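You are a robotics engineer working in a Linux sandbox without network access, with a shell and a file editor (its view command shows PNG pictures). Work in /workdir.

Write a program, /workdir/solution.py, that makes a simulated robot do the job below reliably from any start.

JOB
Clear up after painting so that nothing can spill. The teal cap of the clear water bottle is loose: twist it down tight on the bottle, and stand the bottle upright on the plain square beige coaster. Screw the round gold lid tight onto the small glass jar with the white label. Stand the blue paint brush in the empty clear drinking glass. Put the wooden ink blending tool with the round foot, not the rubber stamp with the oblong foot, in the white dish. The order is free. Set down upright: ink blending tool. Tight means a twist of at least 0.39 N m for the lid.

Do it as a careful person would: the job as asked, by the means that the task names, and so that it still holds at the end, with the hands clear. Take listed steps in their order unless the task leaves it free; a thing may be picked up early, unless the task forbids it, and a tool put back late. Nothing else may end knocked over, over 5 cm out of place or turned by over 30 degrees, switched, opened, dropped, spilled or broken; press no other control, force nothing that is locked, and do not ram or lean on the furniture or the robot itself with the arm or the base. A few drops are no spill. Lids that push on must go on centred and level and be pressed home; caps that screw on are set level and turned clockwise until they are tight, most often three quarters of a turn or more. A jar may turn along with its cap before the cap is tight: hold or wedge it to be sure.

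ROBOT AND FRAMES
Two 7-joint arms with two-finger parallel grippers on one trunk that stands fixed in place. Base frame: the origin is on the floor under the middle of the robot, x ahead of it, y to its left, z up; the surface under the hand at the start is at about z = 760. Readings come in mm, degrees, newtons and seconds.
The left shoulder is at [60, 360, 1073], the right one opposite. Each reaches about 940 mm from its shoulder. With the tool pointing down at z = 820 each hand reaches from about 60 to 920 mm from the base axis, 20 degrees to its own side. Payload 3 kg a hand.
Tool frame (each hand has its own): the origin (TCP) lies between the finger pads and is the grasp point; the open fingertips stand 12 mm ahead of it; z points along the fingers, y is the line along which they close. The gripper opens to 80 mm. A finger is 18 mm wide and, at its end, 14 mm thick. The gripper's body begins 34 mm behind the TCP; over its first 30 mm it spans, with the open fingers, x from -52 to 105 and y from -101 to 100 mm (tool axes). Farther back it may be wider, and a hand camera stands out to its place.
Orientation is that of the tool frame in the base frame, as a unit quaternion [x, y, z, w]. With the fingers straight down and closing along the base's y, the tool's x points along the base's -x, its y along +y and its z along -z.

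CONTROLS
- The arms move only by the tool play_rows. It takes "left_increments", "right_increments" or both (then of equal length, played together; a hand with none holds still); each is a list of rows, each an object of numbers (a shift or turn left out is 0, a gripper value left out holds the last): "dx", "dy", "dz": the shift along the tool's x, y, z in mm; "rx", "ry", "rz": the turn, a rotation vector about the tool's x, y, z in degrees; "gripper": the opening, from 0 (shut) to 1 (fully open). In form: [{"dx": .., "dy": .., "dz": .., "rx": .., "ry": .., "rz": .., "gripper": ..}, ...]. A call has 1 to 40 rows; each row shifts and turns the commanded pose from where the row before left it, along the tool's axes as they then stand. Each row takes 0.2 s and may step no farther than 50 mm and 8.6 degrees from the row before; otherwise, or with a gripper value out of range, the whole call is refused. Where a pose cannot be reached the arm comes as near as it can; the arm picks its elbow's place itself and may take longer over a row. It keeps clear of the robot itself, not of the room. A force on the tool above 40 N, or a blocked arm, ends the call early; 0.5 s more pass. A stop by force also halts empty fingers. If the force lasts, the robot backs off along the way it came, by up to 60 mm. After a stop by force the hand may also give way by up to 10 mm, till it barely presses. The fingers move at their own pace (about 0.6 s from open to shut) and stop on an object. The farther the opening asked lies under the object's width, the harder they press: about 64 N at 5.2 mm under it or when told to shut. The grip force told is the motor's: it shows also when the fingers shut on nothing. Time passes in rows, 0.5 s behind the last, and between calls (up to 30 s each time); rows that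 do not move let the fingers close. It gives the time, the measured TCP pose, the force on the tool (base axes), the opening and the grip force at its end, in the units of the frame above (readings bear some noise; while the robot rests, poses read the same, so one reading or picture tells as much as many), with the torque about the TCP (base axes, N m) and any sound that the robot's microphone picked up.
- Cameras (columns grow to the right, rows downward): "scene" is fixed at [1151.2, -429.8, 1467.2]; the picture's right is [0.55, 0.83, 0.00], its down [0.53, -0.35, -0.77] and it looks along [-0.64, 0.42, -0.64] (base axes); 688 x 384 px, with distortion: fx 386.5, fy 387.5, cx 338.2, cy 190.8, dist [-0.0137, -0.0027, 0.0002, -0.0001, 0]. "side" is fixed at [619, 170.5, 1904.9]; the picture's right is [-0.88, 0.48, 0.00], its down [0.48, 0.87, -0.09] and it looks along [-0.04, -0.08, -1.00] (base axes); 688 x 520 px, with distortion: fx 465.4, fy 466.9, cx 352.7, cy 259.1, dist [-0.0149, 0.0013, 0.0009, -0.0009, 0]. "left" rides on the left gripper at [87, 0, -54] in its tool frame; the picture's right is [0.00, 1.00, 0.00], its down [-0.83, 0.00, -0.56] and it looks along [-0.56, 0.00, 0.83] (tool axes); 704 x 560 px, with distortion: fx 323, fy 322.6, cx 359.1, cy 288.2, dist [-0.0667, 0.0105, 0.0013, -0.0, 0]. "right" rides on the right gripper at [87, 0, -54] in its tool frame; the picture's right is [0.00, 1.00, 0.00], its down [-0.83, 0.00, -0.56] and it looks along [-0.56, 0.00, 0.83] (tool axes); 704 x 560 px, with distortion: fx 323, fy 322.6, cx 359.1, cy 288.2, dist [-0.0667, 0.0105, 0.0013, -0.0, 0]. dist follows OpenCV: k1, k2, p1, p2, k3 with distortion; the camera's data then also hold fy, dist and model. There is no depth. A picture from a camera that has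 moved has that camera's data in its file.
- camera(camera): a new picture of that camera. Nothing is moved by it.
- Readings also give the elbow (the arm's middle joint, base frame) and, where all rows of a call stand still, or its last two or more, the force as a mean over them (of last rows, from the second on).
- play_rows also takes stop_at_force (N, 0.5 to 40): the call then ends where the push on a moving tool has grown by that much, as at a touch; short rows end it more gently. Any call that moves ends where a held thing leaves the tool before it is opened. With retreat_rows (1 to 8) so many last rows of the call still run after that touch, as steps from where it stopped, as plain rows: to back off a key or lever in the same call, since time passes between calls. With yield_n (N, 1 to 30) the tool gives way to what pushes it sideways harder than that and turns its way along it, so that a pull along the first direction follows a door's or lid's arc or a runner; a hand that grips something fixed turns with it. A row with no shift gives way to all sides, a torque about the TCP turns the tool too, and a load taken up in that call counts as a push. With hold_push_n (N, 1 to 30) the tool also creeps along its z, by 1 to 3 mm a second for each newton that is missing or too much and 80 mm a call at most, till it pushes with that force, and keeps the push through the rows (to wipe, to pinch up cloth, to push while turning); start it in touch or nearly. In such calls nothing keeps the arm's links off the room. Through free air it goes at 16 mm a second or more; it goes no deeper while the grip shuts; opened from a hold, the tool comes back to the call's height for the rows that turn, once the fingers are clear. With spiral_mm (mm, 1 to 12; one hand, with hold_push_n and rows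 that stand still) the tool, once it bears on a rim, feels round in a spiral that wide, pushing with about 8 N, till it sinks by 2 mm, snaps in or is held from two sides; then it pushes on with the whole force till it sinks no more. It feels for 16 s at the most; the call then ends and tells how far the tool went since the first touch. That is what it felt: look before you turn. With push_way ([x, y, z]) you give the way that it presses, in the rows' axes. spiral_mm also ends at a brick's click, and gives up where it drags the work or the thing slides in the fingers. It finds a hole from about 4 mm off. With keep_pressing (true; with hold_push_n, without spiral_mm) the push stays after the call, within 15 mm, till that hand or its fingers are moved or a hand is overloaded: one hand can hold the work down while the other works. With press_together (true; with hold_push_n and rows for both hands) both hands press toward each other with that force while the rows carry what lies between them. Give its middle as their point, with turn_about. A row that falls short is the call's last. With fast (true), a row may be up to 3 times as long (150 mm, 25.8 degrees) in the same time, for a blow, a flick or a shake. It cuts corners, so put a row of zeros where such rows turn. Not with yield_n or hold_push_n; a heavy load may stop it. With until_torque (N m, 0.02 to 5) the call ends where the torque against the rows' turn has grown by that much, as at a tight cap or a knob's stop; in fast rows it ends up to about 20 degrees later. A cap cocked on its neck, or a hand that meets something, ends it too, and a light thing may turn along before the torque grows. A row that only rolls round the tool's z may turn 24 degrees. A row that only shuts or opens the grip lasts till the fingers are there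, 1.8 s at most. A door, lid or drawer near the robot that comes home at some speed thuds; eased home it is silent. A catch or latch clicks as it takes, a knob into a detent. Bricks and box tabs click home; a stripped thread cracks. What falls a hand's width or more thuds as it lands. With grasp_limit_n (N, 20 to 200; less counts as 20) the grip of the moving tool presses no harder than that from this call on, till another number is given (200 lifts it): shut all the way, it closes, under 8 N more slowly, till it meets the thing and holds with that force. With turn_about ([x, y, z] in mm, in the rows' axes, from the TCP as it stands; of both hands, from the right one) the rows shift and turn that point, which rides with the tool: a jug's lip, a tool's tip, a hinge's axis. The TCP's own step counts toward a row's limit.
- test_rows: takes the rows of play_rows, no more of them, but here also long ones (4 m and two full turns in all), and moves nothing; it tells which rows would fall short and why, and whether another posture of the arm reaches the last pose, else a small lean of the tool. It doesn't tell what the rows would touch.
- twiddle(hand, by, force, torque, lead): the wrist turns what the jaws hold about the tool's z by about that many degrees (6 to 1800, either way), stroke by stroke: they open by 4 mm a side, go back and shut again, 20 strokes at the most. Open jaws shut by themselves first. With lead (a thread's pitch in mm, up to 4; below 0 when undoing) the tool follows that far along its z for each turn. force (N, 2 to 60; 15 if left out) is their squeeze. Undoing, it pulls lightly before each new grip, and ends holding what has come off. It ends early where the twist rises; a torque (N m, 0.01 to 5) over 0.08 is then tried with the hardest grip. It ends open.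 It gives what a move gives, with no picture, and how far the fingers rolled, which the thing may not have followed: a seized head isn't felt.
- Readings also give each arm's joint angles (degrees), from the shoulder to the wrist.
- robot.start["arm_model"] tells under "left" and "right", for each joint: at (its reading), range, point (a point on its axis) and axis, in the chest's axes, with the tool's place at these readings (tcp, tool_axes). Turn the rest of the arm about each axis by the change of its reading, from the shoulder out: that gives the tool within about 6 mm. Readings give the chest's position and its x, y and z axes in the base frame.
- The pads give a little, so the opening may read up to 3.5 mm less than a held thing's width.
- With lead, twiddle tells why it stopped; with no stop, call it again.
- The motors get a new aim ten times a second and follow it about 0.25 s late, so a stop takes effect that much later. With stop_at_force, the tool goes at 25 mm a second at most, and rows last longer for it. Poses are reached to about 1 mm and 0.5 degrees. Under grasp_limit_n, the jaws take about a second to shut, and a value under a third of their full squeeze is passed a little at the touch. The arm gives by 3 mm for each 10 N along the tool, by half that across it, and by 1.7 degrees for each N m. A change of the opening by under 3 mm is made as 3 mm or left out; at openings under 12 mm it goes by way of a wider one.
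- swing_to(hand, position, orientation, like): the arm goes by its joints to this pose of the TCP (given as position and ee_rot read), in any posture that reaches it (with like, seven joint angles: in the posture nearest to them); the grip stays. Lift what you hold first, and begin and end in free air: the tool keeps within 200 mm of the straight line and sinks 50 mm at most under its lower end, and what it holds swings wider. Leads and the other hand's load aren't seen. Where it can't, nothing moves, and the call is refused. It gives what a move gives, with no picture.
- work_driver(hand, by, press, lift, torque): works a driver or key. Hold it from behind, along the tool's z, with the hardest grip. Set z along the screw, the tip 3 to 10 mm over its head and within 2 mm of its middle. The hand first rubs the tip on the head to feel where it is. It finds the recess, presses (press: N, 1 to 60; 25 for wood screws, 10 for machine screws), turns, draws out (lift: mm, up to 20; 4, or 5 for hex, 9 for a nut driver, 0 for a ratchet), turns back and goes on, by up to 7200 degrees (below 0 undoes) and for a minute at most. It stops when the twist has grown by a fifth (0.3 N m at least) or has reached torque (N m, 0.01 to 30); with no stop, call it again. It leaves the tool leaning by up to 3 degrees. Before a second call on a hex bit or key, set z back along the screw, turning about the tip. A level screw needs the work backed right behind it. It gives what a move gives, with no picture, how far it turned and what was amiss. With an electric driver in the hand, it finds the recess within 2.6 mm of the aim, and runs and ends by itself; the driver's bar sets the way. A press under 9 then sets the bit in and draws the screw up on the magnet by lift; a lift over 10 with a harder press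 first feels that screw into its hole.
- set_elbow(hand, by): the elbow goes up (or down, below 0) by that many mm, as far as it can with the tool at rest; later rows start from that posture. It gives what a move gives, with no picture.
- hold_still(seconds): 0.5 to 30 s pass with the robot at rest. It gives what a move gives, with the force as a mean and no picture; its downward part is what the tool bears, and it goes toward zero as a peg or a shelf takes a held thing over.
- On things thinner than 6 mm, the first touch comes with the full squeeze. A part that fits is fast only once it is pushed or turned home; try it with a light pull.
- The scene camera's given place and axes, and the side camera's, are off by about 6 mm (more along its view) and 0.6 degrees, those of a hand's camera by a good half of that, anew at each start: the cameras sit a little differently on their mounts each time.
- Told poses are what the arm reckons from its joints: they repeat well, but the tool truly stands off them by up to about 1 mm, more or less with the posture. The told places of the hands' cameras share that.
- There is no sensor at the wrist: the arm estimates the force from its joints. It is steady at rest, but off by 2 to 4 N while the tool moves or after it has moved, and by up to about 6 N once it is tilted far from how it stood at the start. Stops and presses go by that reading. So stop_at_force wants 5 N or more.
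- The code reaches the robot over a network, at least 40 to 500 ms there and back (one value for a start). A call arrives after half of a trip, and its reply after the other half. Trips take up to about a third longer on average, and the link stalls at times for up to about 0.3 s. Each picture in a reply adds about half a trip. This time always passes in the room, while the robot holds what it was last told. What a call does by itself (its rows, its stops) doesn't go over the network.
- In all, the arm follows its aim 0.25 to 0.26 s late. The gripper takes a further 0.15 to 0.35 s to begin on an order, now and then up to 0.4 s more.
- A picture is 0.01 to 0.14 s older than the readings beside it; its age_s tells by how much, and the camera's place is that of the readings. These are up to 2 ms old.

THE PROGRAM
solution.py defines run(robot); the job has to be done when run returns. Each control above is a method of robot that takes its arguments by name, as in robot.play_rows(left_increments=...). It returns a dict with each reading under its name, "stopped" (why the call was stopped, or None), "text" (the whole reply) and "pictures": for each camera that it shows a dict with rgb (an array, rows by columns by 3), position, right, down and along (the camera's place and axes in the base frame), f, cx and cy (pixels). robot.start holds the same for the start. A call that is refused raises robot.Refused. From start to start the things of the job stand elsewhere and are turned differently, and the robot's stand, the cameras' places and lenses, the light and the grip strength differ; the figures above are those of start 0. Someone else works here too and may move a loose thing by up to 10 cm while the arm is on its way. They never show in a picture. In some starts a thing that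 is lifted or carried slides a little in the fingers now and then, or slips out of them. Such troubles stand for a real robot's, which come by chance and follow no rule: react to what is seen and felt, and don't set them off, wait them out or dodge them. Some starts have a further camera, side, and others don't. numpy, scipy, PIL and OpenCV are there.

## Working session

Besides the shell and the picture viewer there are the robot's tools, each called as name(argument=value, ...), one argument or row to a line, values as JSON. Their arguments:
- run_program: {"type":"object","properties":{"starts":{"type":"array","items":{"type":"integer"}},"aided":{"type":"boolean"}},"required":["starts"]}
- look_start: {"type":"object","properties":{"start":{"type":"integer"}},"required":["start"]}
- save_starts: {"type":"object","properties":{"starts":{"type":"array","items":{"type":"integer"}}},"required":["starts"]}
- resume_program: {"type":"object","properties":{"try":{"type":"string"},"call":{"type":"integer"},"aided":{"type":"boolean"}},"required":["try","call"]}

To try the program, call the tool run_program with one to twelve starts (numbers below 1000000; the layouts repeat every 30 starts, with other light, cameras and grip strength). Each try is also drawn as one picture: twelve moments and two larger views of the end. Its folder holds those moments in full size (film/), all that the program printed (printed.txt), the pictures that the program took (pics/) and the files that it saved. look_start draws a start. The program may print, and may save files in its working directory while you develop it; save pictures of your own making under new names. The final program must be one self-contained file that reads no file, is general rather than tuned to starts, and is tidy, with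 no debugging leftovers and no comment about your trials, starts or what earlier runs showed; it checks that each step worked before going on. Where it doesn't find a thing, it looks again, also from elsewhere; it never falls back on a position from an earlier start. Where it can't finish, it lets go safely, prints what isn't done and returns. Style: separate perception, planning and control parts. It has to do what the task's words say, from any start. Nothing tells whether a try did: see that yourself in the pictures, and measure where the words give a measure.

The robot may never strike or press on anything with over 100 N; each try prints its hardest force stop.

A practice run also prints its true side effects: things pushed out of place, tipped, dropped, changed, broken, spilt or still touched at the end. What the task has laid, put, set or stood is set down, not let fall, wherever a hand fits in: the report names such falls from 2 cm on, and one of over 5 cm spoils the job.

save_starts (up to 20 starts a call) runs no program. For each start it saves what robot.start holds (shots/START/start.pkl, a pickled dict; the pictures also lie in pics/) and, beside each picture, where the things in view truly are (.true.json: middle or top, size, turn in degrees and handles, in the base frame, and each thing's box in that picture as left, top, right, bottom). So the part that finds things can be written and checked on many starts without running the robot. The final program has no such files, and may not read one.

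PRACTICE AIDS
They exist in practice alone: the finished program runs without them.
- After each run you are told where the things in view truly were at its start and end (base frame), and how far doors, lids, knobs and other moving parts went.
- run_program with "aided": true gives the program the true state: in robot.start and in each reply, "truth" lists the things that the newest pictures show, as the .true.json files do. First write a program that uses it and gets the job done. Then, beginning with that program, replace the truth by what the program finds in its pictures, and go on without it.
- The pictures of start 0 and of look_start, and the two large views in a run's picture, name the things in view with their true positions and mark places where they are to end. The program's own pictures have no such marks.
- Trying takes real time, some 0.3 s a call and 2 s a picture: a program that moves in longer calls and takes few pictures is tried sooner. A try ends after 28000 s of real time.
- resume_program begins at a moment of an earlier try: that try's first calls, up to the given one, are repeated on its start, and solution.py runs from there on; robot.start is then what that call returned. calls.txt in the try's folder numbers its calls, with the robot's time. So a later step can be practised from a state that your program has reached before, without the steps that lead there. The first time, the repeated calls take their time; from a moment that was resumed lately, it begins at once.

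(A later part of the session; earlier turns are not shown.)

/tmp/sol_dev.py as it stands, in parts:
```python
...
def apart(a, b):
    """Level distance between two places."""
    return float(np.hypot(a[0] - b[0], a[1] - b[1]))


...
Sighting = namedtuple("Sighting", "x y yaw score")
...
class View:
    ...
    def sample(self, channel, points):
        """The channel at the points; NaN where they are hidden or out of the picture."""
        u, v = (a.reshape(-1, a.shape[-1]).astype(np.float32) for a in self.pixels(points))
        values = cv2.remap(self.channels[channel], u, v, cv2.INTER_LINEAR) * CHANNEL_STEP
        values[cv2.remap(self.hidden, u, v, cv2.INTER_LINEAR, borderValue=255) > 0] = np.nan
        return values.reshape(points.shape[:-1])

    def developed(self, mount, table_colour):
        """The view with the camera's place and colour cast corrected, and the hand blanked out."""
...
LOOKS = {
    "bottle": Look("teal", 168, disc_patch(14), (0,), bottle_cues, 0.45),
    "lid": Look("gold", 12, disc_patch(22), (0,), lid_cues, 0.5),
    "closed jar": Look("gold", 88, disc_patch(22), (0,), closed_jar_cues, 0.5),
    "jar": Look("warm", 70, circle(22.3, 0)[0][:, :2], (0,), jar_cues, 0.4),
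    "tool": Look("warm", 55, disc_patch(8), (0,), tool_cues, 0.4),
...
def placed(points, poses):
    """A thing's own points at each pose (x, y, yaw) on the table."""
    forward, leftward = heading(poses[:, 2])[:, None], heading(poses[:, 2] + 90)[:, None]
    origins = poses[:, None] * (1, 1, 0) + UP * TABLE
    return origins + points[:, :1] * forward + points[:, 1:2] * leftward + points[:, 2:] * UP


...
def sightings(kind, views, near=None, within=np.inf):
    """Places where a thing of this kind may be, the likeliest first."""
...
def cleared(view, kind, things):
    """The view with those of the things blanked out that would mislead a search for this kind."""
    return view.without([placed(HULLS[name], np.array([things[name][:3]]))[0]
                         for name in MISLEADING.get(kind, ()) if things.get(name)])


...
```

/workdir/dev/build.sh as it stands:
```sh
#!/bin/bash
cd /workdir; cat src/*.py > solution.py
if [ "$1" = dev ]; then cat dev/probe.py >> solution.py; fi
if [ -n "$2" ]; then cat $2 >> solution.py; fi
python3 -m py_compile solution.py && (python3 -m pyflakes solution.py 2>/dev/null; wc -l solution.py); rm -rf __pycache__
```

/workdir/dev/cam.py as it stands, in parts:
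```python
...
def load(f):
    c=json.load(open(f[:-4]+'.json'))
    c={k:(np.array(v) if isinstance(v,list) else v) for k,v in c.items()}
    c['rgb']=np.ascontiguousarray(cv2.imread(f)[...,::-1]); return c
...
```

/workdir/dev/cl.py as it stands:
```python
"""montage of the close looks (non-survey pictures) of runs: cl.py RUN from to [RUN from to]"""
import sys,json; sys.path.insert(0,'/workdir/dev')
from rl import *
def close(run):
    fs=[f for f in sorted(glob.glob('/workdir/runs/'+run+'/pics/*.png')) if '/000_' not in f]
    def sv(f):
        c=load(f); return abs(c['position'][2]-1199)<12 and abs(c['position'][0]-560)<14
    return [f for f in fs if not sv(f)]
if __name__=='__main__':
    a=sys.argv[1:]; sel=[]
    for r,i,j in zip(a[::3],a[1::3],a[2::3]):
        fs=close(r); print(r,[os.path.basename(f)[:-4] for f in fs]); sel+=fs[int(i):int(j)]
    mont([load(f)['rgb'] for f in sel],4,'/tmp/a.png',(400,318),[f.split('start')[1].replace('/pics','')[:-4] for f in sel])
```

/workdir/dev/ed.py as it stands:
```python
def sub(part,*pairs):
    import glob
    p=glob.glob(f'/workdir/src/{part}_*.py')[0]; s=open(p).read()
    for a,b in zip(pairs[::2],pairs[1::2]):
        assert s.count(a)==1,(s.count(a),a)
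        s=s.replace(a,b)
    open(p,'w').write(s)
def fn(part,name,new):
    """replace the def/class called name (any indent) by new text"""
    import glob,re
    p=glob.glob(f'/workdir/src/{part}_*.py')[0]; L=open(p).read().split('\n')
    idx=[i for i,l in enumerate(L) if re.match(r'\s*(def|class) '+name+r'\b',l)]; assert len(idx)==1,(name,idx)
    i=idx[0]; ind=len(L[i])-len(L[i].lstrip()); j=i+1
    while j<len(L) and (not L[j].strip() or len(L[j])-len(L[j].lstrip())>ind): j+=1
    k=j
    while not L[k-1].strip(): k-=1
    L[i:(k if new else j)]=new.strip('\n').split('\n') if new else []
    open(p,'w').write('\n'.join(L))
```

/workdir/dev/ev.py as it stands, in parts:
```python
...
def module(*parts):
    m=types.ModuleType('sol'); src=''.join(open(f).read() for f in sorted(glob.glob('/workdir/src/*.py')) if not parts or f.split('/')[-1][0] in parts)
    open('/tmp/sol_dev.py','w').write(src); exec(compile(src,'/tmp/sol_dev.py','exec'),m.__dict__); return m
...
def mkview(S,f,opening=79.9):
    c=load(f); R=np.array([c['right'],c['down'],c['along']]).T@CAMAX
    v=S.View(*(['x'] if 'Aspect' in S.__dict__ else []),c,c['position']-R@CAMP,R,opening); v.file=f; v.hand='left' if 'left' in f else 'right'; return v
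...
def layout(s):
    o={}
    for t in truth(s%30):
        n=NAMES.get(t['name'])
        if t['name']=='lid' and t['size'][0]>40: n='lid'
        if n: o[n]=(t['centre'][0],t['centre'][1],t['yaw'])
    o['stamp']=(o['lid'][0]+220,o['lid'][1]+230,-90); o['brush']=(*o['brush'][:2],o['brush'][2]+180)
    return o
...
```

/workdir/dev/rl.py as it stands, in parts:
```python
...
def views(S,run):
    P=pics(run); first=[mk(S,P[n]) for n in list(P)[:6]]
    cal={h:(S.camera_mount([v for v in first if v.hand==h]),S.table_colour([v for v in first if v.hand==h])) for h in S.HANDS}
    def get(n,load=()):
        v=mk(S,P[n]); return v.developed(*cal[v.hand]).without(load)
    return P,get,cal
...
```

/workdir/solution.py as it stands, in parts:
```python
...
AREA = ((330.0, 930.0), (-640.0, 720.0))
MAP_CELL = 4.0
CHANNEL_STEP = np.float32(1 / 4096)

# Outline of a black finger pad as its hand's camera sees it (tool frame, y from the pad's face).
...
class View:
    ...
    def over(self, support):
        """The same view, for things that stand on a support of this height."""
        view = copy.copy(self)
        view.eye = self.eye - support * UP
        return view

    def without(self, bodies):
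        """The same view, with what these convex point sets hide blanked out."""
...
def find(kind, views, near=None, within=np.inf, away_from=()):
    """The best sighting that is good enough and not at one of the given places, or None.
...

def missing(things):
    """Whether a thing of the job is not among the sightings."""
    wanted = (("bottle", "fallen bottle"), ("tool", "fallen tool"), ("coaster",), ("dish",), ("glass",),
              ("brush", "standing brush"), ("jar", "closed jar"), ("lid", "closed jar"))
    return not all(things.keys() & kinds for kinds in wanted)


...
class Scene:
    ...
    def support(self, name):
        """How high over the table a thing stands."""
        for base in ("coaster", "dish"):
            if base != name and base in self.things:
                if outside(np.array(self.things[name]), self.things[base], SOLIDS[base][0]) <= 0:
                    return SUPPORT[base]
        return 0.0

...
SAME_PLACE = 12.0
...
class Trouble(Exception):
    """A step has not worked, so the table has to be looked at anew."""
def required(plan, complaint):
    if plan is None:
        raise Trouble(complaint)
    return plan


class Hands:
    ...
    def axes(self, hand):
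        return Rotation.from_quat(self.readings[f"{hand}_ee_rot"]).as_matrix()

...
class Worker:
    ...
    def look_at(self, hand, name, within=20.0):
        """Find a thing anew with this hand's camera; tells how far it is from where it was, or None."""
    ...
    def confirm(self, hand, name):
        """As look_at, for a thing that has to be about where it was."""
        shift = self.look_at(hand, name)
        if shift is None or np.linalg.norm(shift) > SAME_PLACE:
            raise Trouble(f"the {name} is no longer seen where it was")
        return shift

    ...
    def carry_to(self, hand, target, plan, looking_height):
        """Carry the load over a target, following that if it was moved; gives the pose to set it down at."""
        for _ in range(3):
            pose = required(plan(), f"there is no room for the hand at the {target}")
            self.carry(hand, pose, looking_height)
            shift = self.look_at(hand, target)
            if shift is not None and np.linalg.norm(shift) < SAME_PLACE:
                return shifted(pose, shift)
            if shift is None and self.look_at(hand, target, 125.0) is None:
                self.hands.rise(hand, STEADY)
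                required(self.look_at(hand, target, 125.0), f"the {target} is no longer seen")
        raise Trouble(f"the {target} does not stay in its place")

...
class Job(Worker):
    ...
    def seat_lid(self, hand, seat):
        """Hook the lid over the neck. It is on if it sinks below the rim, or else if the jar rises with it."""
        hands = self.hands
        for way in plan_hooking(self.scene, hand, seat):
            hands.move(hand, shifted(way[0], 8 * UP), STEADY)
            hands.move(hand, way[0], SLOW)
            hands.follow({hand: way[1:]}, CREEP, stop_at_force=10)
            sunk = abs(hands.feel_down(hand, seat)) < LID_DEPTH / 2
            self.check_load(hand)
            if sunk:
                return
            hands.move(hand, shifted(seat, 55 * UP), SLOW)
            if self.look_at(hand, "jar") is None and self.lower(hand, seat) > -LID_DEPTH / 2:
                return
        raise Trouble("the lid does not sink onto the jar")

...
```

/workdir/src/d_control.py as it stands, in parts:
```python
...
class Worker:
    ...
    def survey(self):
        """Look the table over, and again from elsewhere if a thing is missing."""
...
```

View /tmp/a.png

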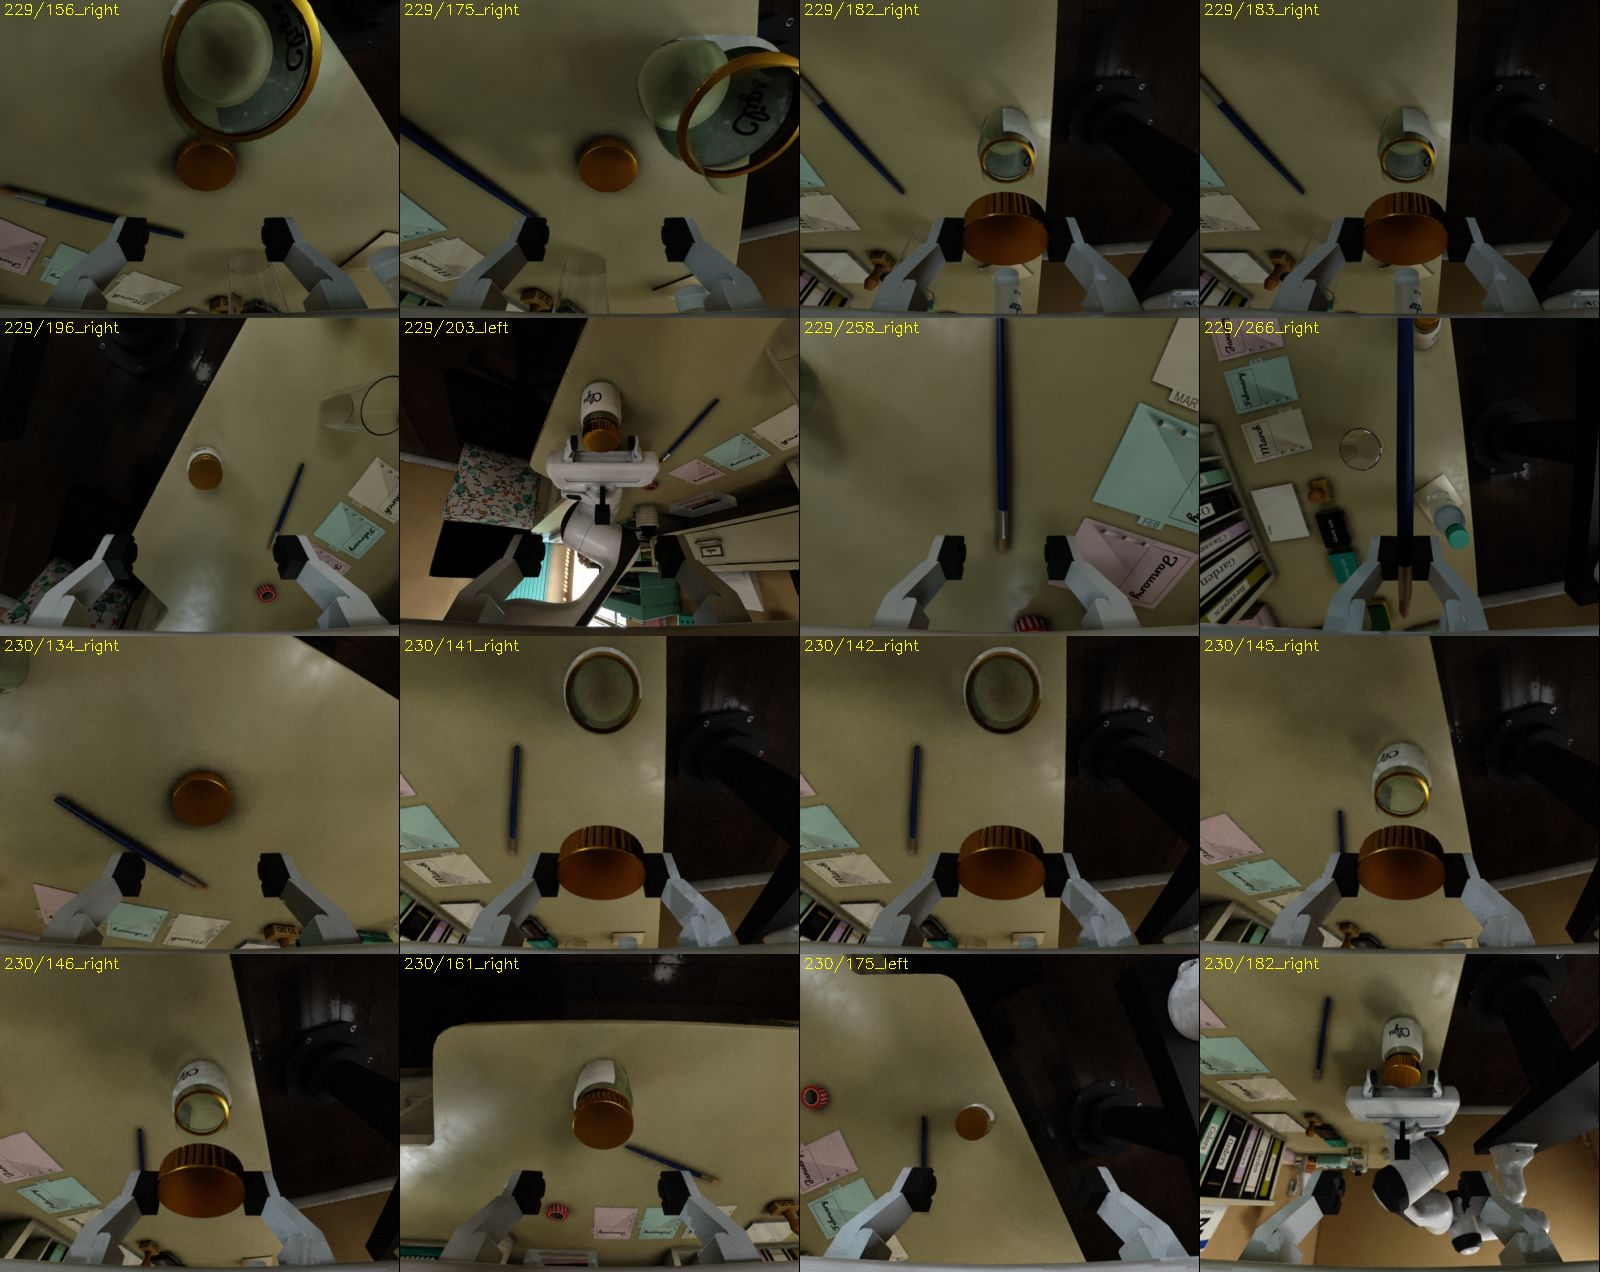

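```bash
cd /workdir
cat > dev/nb.py <<'E'
"""neighbours in hover pictures: true score, visibility, best false score"""
import sys,pickle; sys.path.insert(0,'/workdir/dev')
from rl import *
import cv2; cv2.setNumThreads(1)
S=module('a','b'); out=[]
for run in sys.argv[2:]:
    run=run.split('/')[-1]; P,get,cal=views(S,run)
    for n,p in P.items():
        if 'confirm' in p['where'] and p['finds'] and p['tcp'][2]<1000:
            T=p['truth']; v=get(n); name=p['finds'][0].split()[0]; th={}
            for k in ('jar','glass','bottle','tool','dish'):
                if k in T: th['closed jar' if k=='jar' and T['lid'][2]>830 else k]=S.Sighting(*T[k][:2],T[k][3] if k=='dish' else 0,1)
            if T['lid'][2]<830: th['lid']=S.Sighting(*T['lid'][:2],0,1)
            th['stamp']=S.Sighting(*layout(int(run.split('start')[1]))['stamp'],1)
            for k,t in th.items():
                if k.startswith(name) or k in('lid','stamp') or S.apart(t,p['tcp'])>260: continue
                t0=time.time(); w=S.cleared(v,k,th); look=S.LOOKS[k]
                vis=np.isfinite(w.sample('light',S.placed(np.insert(look.patch,2,look.height,1),np.array([t[:3]])))).mean()
                F=S.sightings(k,[w],t,125)
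                out.append((k,run,n,name,round(vis,2),round(max([f.score for f in F if S.apart(f,t)<15]+[0]),2),round(max([f.score for f in F if 15<S.apart(f,t)<125]+[0]),2),round(time.time()-t0,2)))
pickle.dump(out,open(sys.argv[1],'wb'))
E
(timeout 570 python3 dev/nb.py /tmp/n1.pk runs/029_* runs/022_* &  timeout 570 python3 dev/nb.py /tmp/n2.pk runs/018_* runs/019_*; wait)
cat > /tmp/t.py <<'E'
import pickle,numpy as np
o=pickle.load(open('/tmp/n1.pk','rb'))+pickle.load(open('/tmp/n2.pk','rb'))
for k in sorted({x[0] for x in o}):
    a=np.array([x[4:] for x in o if x[0]==k]); v=a[a[:,0]>0.99]
    print(k,len(a),'fully visible',len(v),'true low',np.sort(v[:,1])[:6],'median',np.median(v[:,1]) if len(v) else 0,'false high',np.sort(a[:,2])[-6:],'t',a[:,3].mean().round(2))
E
python3 /tmp/t.py; python3 dev/sl.py 2>/dev/null | tail -30
```

```text
bottle 89 fully visible 3 true low [0.56 0.56 0.69] median 0.56 false high [0.22 0.24 0.28 0.29 0.34 0.36] t 0.0
closed jar 31 fully visible 0 true low [] median 0 false high [0.   0.   0.   0.   0.   0.04] t 0.0
dish 11 fully visible 1 true low [0.68] median 0.68 false high [0.21 0.22 0.33 0.35 0.43 0.44] t 0.3
glass 113 fully visible 33 true low [0.46 0.51 0.51 0.54 0.57 0.58] median 0.81 false high [0.36 0.38 0.38 0.41 0.41 0.43] t 0.03
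jar 134 fully visible 43 true low [0.41 0.43 0.5  0.52 0.55 0.56] median 0.9 false high [0.17 0.17 0.17 0.19 0.2  0.21] t 0.02
tool 9 fully visible 5 true low [0.   0.1  0.84 0.86 0.9 ] median 0.84 false high [0.28 0.28 0.33 0.34 0.39 0.52] t 0.04
```

```bash
cd /workdir; cat > /tmp/t.py <<'E'
import sys; sys.path.insert(0,'/workdir/dev')
from rl import *
S=module('a','b')
r='runs/038_start229'; V,cal=survey(S,r)
for n in ('156','175'):
    v=mkview(S,r+'/pics/%s_right.png'%n,66); v=v.developed(*cal[v.hand])
    print([np.round(s,2).tolist() for s in S.sightings('jar',[v],(538,-264,0),125)[:3]])
E
python3 /tmp/t.py; cat dev/sl.py; python3 dev/sl.py runs/01[4589]_* runs/02[0129]_* | cut -c1-200 | tail -40
```

```text
[[555.91, -312.41, 0.0, 0.81], [539.41, -271.03, 0.0, 0.14], [578.31, -274.12, 0.0, 0.1]]
[[554.69, -311.78, 0.0, 0.74], [536.12, -270.25, 0.0, 0.15], [595.72, -296.72, 0.0, 0.08]]
# slides / moves in logs
import sys,re,numpy as np
for d in sys.argv[1:]:
    T={}; H={}; off={}; out=[]
    for l in open(d+'/log.txt'):
        if l.startswith('  '): continue
        ch={n:np.array(list(map(float,v.split()))) for n,v in re.findall(r'([a-z]+\-?\d*)\(([-\d ]+)\)',l.split('!!')[0])}
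        for h,p,a,o in re.findall(r'([LR])\[([^|]*)\|([^\]]*)\] F[^o]*o([\d.]+)',l): H[h]=(np.array(list(map(float,p.split()))),float(o),list(map(float,a.split())))
        w=l.split()
        for n,v in ch.items():
            if n in T and len(v)==5 and np.linalg.norm(v[:2]-T[n][:2])>6 and ('_views' in l or 'hover' in l or 'grasp.' in l or 'travel' in l or 'CAM' in l): out.append('%s:%s MOVED %s %s'%(w[0],w[2],n,(v-T[n]).round()))
        T.update(ch)
        if len(w)<3: continue
        for h,(p,o,a) in H.items():
            if h+'[' not in l: continue
            if 'squeeze' in w[2]:
                n=min((n for n in('lid','cap','tool','brush') if n in T),key=lambda n:np.linalg.norm(T[n][:2]-p[:2])); off[h]=(n,T[n][:3]-p)
            elif h in off and w[2].startswith(('carry','set_down.feel','put_brush_away.move')):
                n,o0=off[h]; o1=T[n][:3]-p
                dd=(np.hypot(*o1[:2])-np.hypot(*o0[:2]),o1[2]-o0[2]) if n!='brush' else (np.linalg.norm(o1)-np.linalg.norm(o0),(o1[2]-o0[2])*w[2].startswith('carry'))
                if np.abs(dd).max()>1.7: out.append('%s:%s SLID %s %s tilt %d'%(w[0],w[2],n,np.round(dd,1),T[n][4])); off[h]=(n,o1)
    print(d,'; '.join(out))
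runs/019_start113 181:carry.move SLID brush [  0.1 -13.1] tilt 23; 182:carry.move SLID brush [-0.7 -5.5] tilt 35; 189:put_brush_away.move SLID brush [31.5 -0. ] tilt 61; 190:put_brush_away.move SLID b
runs/019_start60 19:carry.move SLID tool [0.7 2.4] tilt 1; 205:carry.move SLID brush [-0.4 -3.2] tilt 7; 213:put_brush_away.move SLID brush [32.8 -0. ] tilt 60; 214:put_brush_away.move SLID brush [165
runs/019_start61 189:carry.move SLID brush [ 0.1 -5. ] tilt 7; 190:carry.move SLID brush [-0.4 -2.5] tilt 28; 197:put_brush_away.move SLID brush [30.9 -0. ] tilt 60; 198:put_brush_away.move SLID brush
runs/019_start62 216:carry.move SLID brush [-0.1  1.9] tilt 4; 224:put_brush_away.move SLID brush [32.5 -0. ] tilt 60; 225:put_brush_away.move SLID brush [154.  -0.] tilt 60
runs/019_start66 202:carry.move SLID brush [0.3 2.7] tilt 4; 210:put_brush_away.move SLID brush [32.3 -0. ] tilt 60; 211:put_brush_away.move SLID brush [151.7  -0. ] tilt 60
runs/019_start70 233:carry.move SLID brush [ 0.2 -5.9] tilt 25; 234:carry.move SLID brush [ 1.  -2.8] tilt 26; 241:put_brush_away.move SLID brush [29.8 -0. ] tilt 60; 242:put_brush_away.move SLID brus
runs/019_start84 208:carry.move SLID brush [ 0.6 -5.5] tilt 8; 216:put_brush_away.move SLID brush [29.1 -0. ] tilt 63; 217:put_brush_away.move SLID brush [154.  -0.] tilt 63
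runs/019_start88 181:carry.move SLID lid [ 30.3 -19.4] tilt 0; 226:carry.move SLID brush [-0.2 -5.2] tilt 7; 227:carry.move SLID brush [ 0.1 -2.1] tilt 10; 234:put_brush_away.move SLID brush [32.2 -0.
runs/019_start95 189:carry.move SLID brush [-0.7 -4. ] tilt 7; 190:carry.move SLID brush [ 0.1 -3.4] tilt 10; 197:put_brush_away.move SLID brush [33.3 -0. ] tilt 60; 198:put_brush_away.move SLID brush
runs/020_start100 
runs/020_start135 
runs/020_start64 
runs/020_start68 
runs/020_start69 
runs/020_start71 
runs/020_start73 
runs/020_start76 
runs/020_start81 
runs/020_start89 
runs/021_start100 197:carry.move SLID brush [ 0.3 -4.8] tilt 7; 205:put_brush_away.move SLID brush [30.6 -0. ] tilt 61; 206:put_brush_away.move SLID brush [155.8  -0. ] tilt 61
runs/022_start135 179:carry.move SLID brush [ 0.2 -5.9] tilt 5; 180:carry.move SLID brush [ 0.2 -3.1] tilt 12; 187:put_brush_away.move SLID brush [29.8 -0. ] tilt 60; 188:put_brush_away.move SLID brus
runs/022_start64 189:carry.move SLID brush [ 0.3 -7.5] tilt 6; 190:carry.move SLID brush [-0.3 -3.8] tilt 10; 197:put_brush_away.move SLID brush [27.5 -0. ] tilt 62; 198:put_brush_away.move SLID brush
runs/022_start68 191:carry.move SLID brush [ 0.4 -2.5] tilt 6; 192:carry.move SLID brush [-0.2 -2.5] tilt 11; 199:put_brush_away.move SLID brush [38.3 -0. ] tilt 60; 200:put_brush_away.move SLID brush
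runs/022_start69 229:carry.move SLID brush [ -0.2 -13.6] tilt 31; 230:carry.move SLID brush [ 0.7 -6.9] tilt 43; 237:put_brush_away.move SLID brush [32. -0.] tilt 61; 238:put_brush_away.move SLID brus
runs/022_start71 232:carry.move SLID brush [-0.4  2.3] tilt 3; 240:put_brush_away.move SLID brush [33.2 -0. ] tilt 60; 241:put_brush_away.move SLID brush [152.2  -0. ] tilt 60
runs/022_start73 207:carry.move SLID brush [  0.6 -14.1] tilt 36; 208:carry.move SLID brush [-0.3 -5.3] tilt 45; 215:put_brush_away.move SLID brush [34.2 -0. ] tilt 70; 216:put_brush_away.move SLID br
runs/022_start76 205:carry.move SLID brush [-0.2 -3.5] tilt 6; 206:carry.move SLID brush [-0.9 -2.1] tilt 10; 213:put_brush_away.move SLID brush [30.7 -0. ] tilt 60; 214:put_brush_away.move SLID brush
runs/022_start77 203:carry.move SLID brush [0.6 3.3] tilt 5; 211:put_brush_away.move SLID brush [31.2 -0. ] tilt 63; 212:put_brush_away.move SLID brush [151.7  -0. ] tilt 63
runs/022_start81 216:carry.move SLID brush [-0.2 -6.9] tilt 22; 217:carry.move SLID brush [ 0.3 -3.7] tilt 35; 224:put_brush_away.move SLID brush [39.1 -0. ] tilt 60; 225:put_brush_away.move SLID brus
runs/022_start89 20:carry.move SLID tool [-0.7  2.3] tilt 1; 107:carry.move SLID lid [-0.8 -3. ] tilt 0; 221:carry.move SLID brush [0.1 7.2] tilt 17; 229:put_brush_away.move SLID brush [31.9 -0. ] til
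runs/029_start1011 217:carry.move SLID brush [ -0.2 -11.6] tilt 19; 218:carry.move SLID brush [ 0.1 -7.5] tilt 35; 225:put_brush_away.move SLID brush [31.9 -0. ] tilt 61; 226:put_brush_away.move SLID 
runs/029_start1027 180:carry.move SLID brush [-0.1  2.7] tilt 5; 187:put_brush_away.move SLID brush [29.9 -0. ] tilt 79; 188:put_brush_away.move SLID brush [155.6  -0. ] tilt 79
runs/029_start1038 21:carry.move SLID tool [-0.7  3. ] tilt 1; 189:put_brush_away.move SLID brush [31. -0.] tilt 60; 190:put_brush_away.move SLID brush [152.  -0.] tilt 60
runs/029_start1050 208:carry.move SLID brush [ 0.6 -6.1] tilt 8; 216:put_brush_away.move SLID brush [30.7 -0. ] tilt 60; 217:put_brush_away.move SLID brush [153.1  -0. ] tilt 60
runs/029_start1053 180:travel.approach MOVED notebook [ 0. 61. 17.  0.  0.]; 188:carry.move SLID brush [  0.6 -20.7] tilt 20; 195:put_brush_away.move SLID brush [19. -0.] tilt 61; 196:put_brush_away.m
runs/029_start1058 188:carry.move SLID brush [-0.3 -3. ] tilt 6; 196:put_brush_away.move SLID brush [37.8 -0. ] tilt 60; 197:put_brush_away.move SLID brush [162.5  -0. ] tilt 60
runs/029_start1060 20:carry.move SLID tool [1.  2.7] tilt 0; 206:carry.move SLID brush [ 1.4 -5.4] tilt 29; 207:carry.move SLID brush [ 1.6 -7.4] tilt 31; 214:put_brush_away.move SLID brush [34. -0.] 
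runs/029_start1063 234:carry.move SLID brush [ 0.3 -6.6] tilt 13; 235:carry.move SLID brush [ 0.7 -4.2] tilt 20; 242:put_brush_away.move SLID brush [30.6 -0. ] tilt 60; 243:put_brush_away.move SLID br
runs/029_start1082 209:carry.move SLID brush [0.3 3.4] tilt 4; 216:put_brush_away.move SLID brush [31.5 -0. ] tilt 62; 217:put_brush_away.move SLID brush [151.3  -0. ] tilt 62
runs/029_start1097 202:carry.move SLID brush [ 0.9 -5.3] tilt 7; 203:carry.move SLID brush [-0.5 -1.9] tilt 11; 210:put_brush_away.move SLID brush [33.1 -0. ] tilt 68; 211:put_brush_away.move SLID bru
```

```bash
cd /workdir; cat > /tmp/e.py <<'E'
import sys; sys.path.insert(0,'/workdir/dev')
from ed import *
sub('b','''def missing(things):''','''def rearranged(view, things):
    """Whether the view shows one of the tall things clearly in a new place."""
    for kind in things.keys() & {"jar", "closed jar", "bottle", "glass"}:
        now = find(kind, [view], things[kind], FARTHEST_MOVE)
        if now and now.score > 0.6 and apart(now, things[kind]) > 20:
            return True
    return False


def missing(things):''','''MAP_CELL = 4.0
''','''MAP_CELL = 4.0
FARTHEST_MOVE = 125.0
''')
fn('d','look_at','''    def locate(self, view, name, within=20.0):
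        """Find a thing anew in a view; tells how far it is from where it was, or None."""
        before, standing, load = self.scene.things[name], dict(self.scene.things), self.loads.get(view.hand)
        if load:
            view = view.without([view.tcp + load.outline @ view.axes.T])
            del standing[load.name]
        now = find(name, [cleared(view, name, standing).over(self.scene.support(name))], before, within)
        if now is None:
            return None
        self.scene.things[name] = now
        return np.array([now.x - before.x, now.y - before.y, 0.0])
''')
sub('d','''        """As look_at, for a thing that has to be about where it was."""
        shift = self.look_at(hand, name)
''','''        """Look at a thing that has to be about where it was; tells how far from there it is."""
        shift = self.locate(self.view(hand), name)
''','''        shift = self.look_at(hand, name)
        if shift is None or np.linalg.norm(shift) > SAME_PLACE * ramp''','''        view = self.view(hand)
        if rearranged(view, self.scene.things):
            raise Trouble("something has been moved")
        shift = self.locate(view, name)
        if shift is None or np.linalg.norm(shift) > SAME_PLACE * ramp''',
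'''            shift = self.look_at(hand, target)
''','''            view = self.view(hand)
            shift = self.locate(view, target)
''','''self.look_at(hand, target, 125.0) is None:''','''self.locate(view, target, FARTHEST_MOVE) is None:''',
'''required(self.look_at(hand, target, 125.0), f''','''required(self.locate(self.view(hand), target, FARTHEST_MOVE), f''',
'''self.look_at(hand, "jar")''','''self.locate(self.view(hand), "jar")''')
E
python3 /tmp/e.py; dev/build.sh; awk 'length>120' solution.py; grep -n look_at solution.py; cp solution.py dev/solution_v039.py
```

```text
1735 solution.py
```

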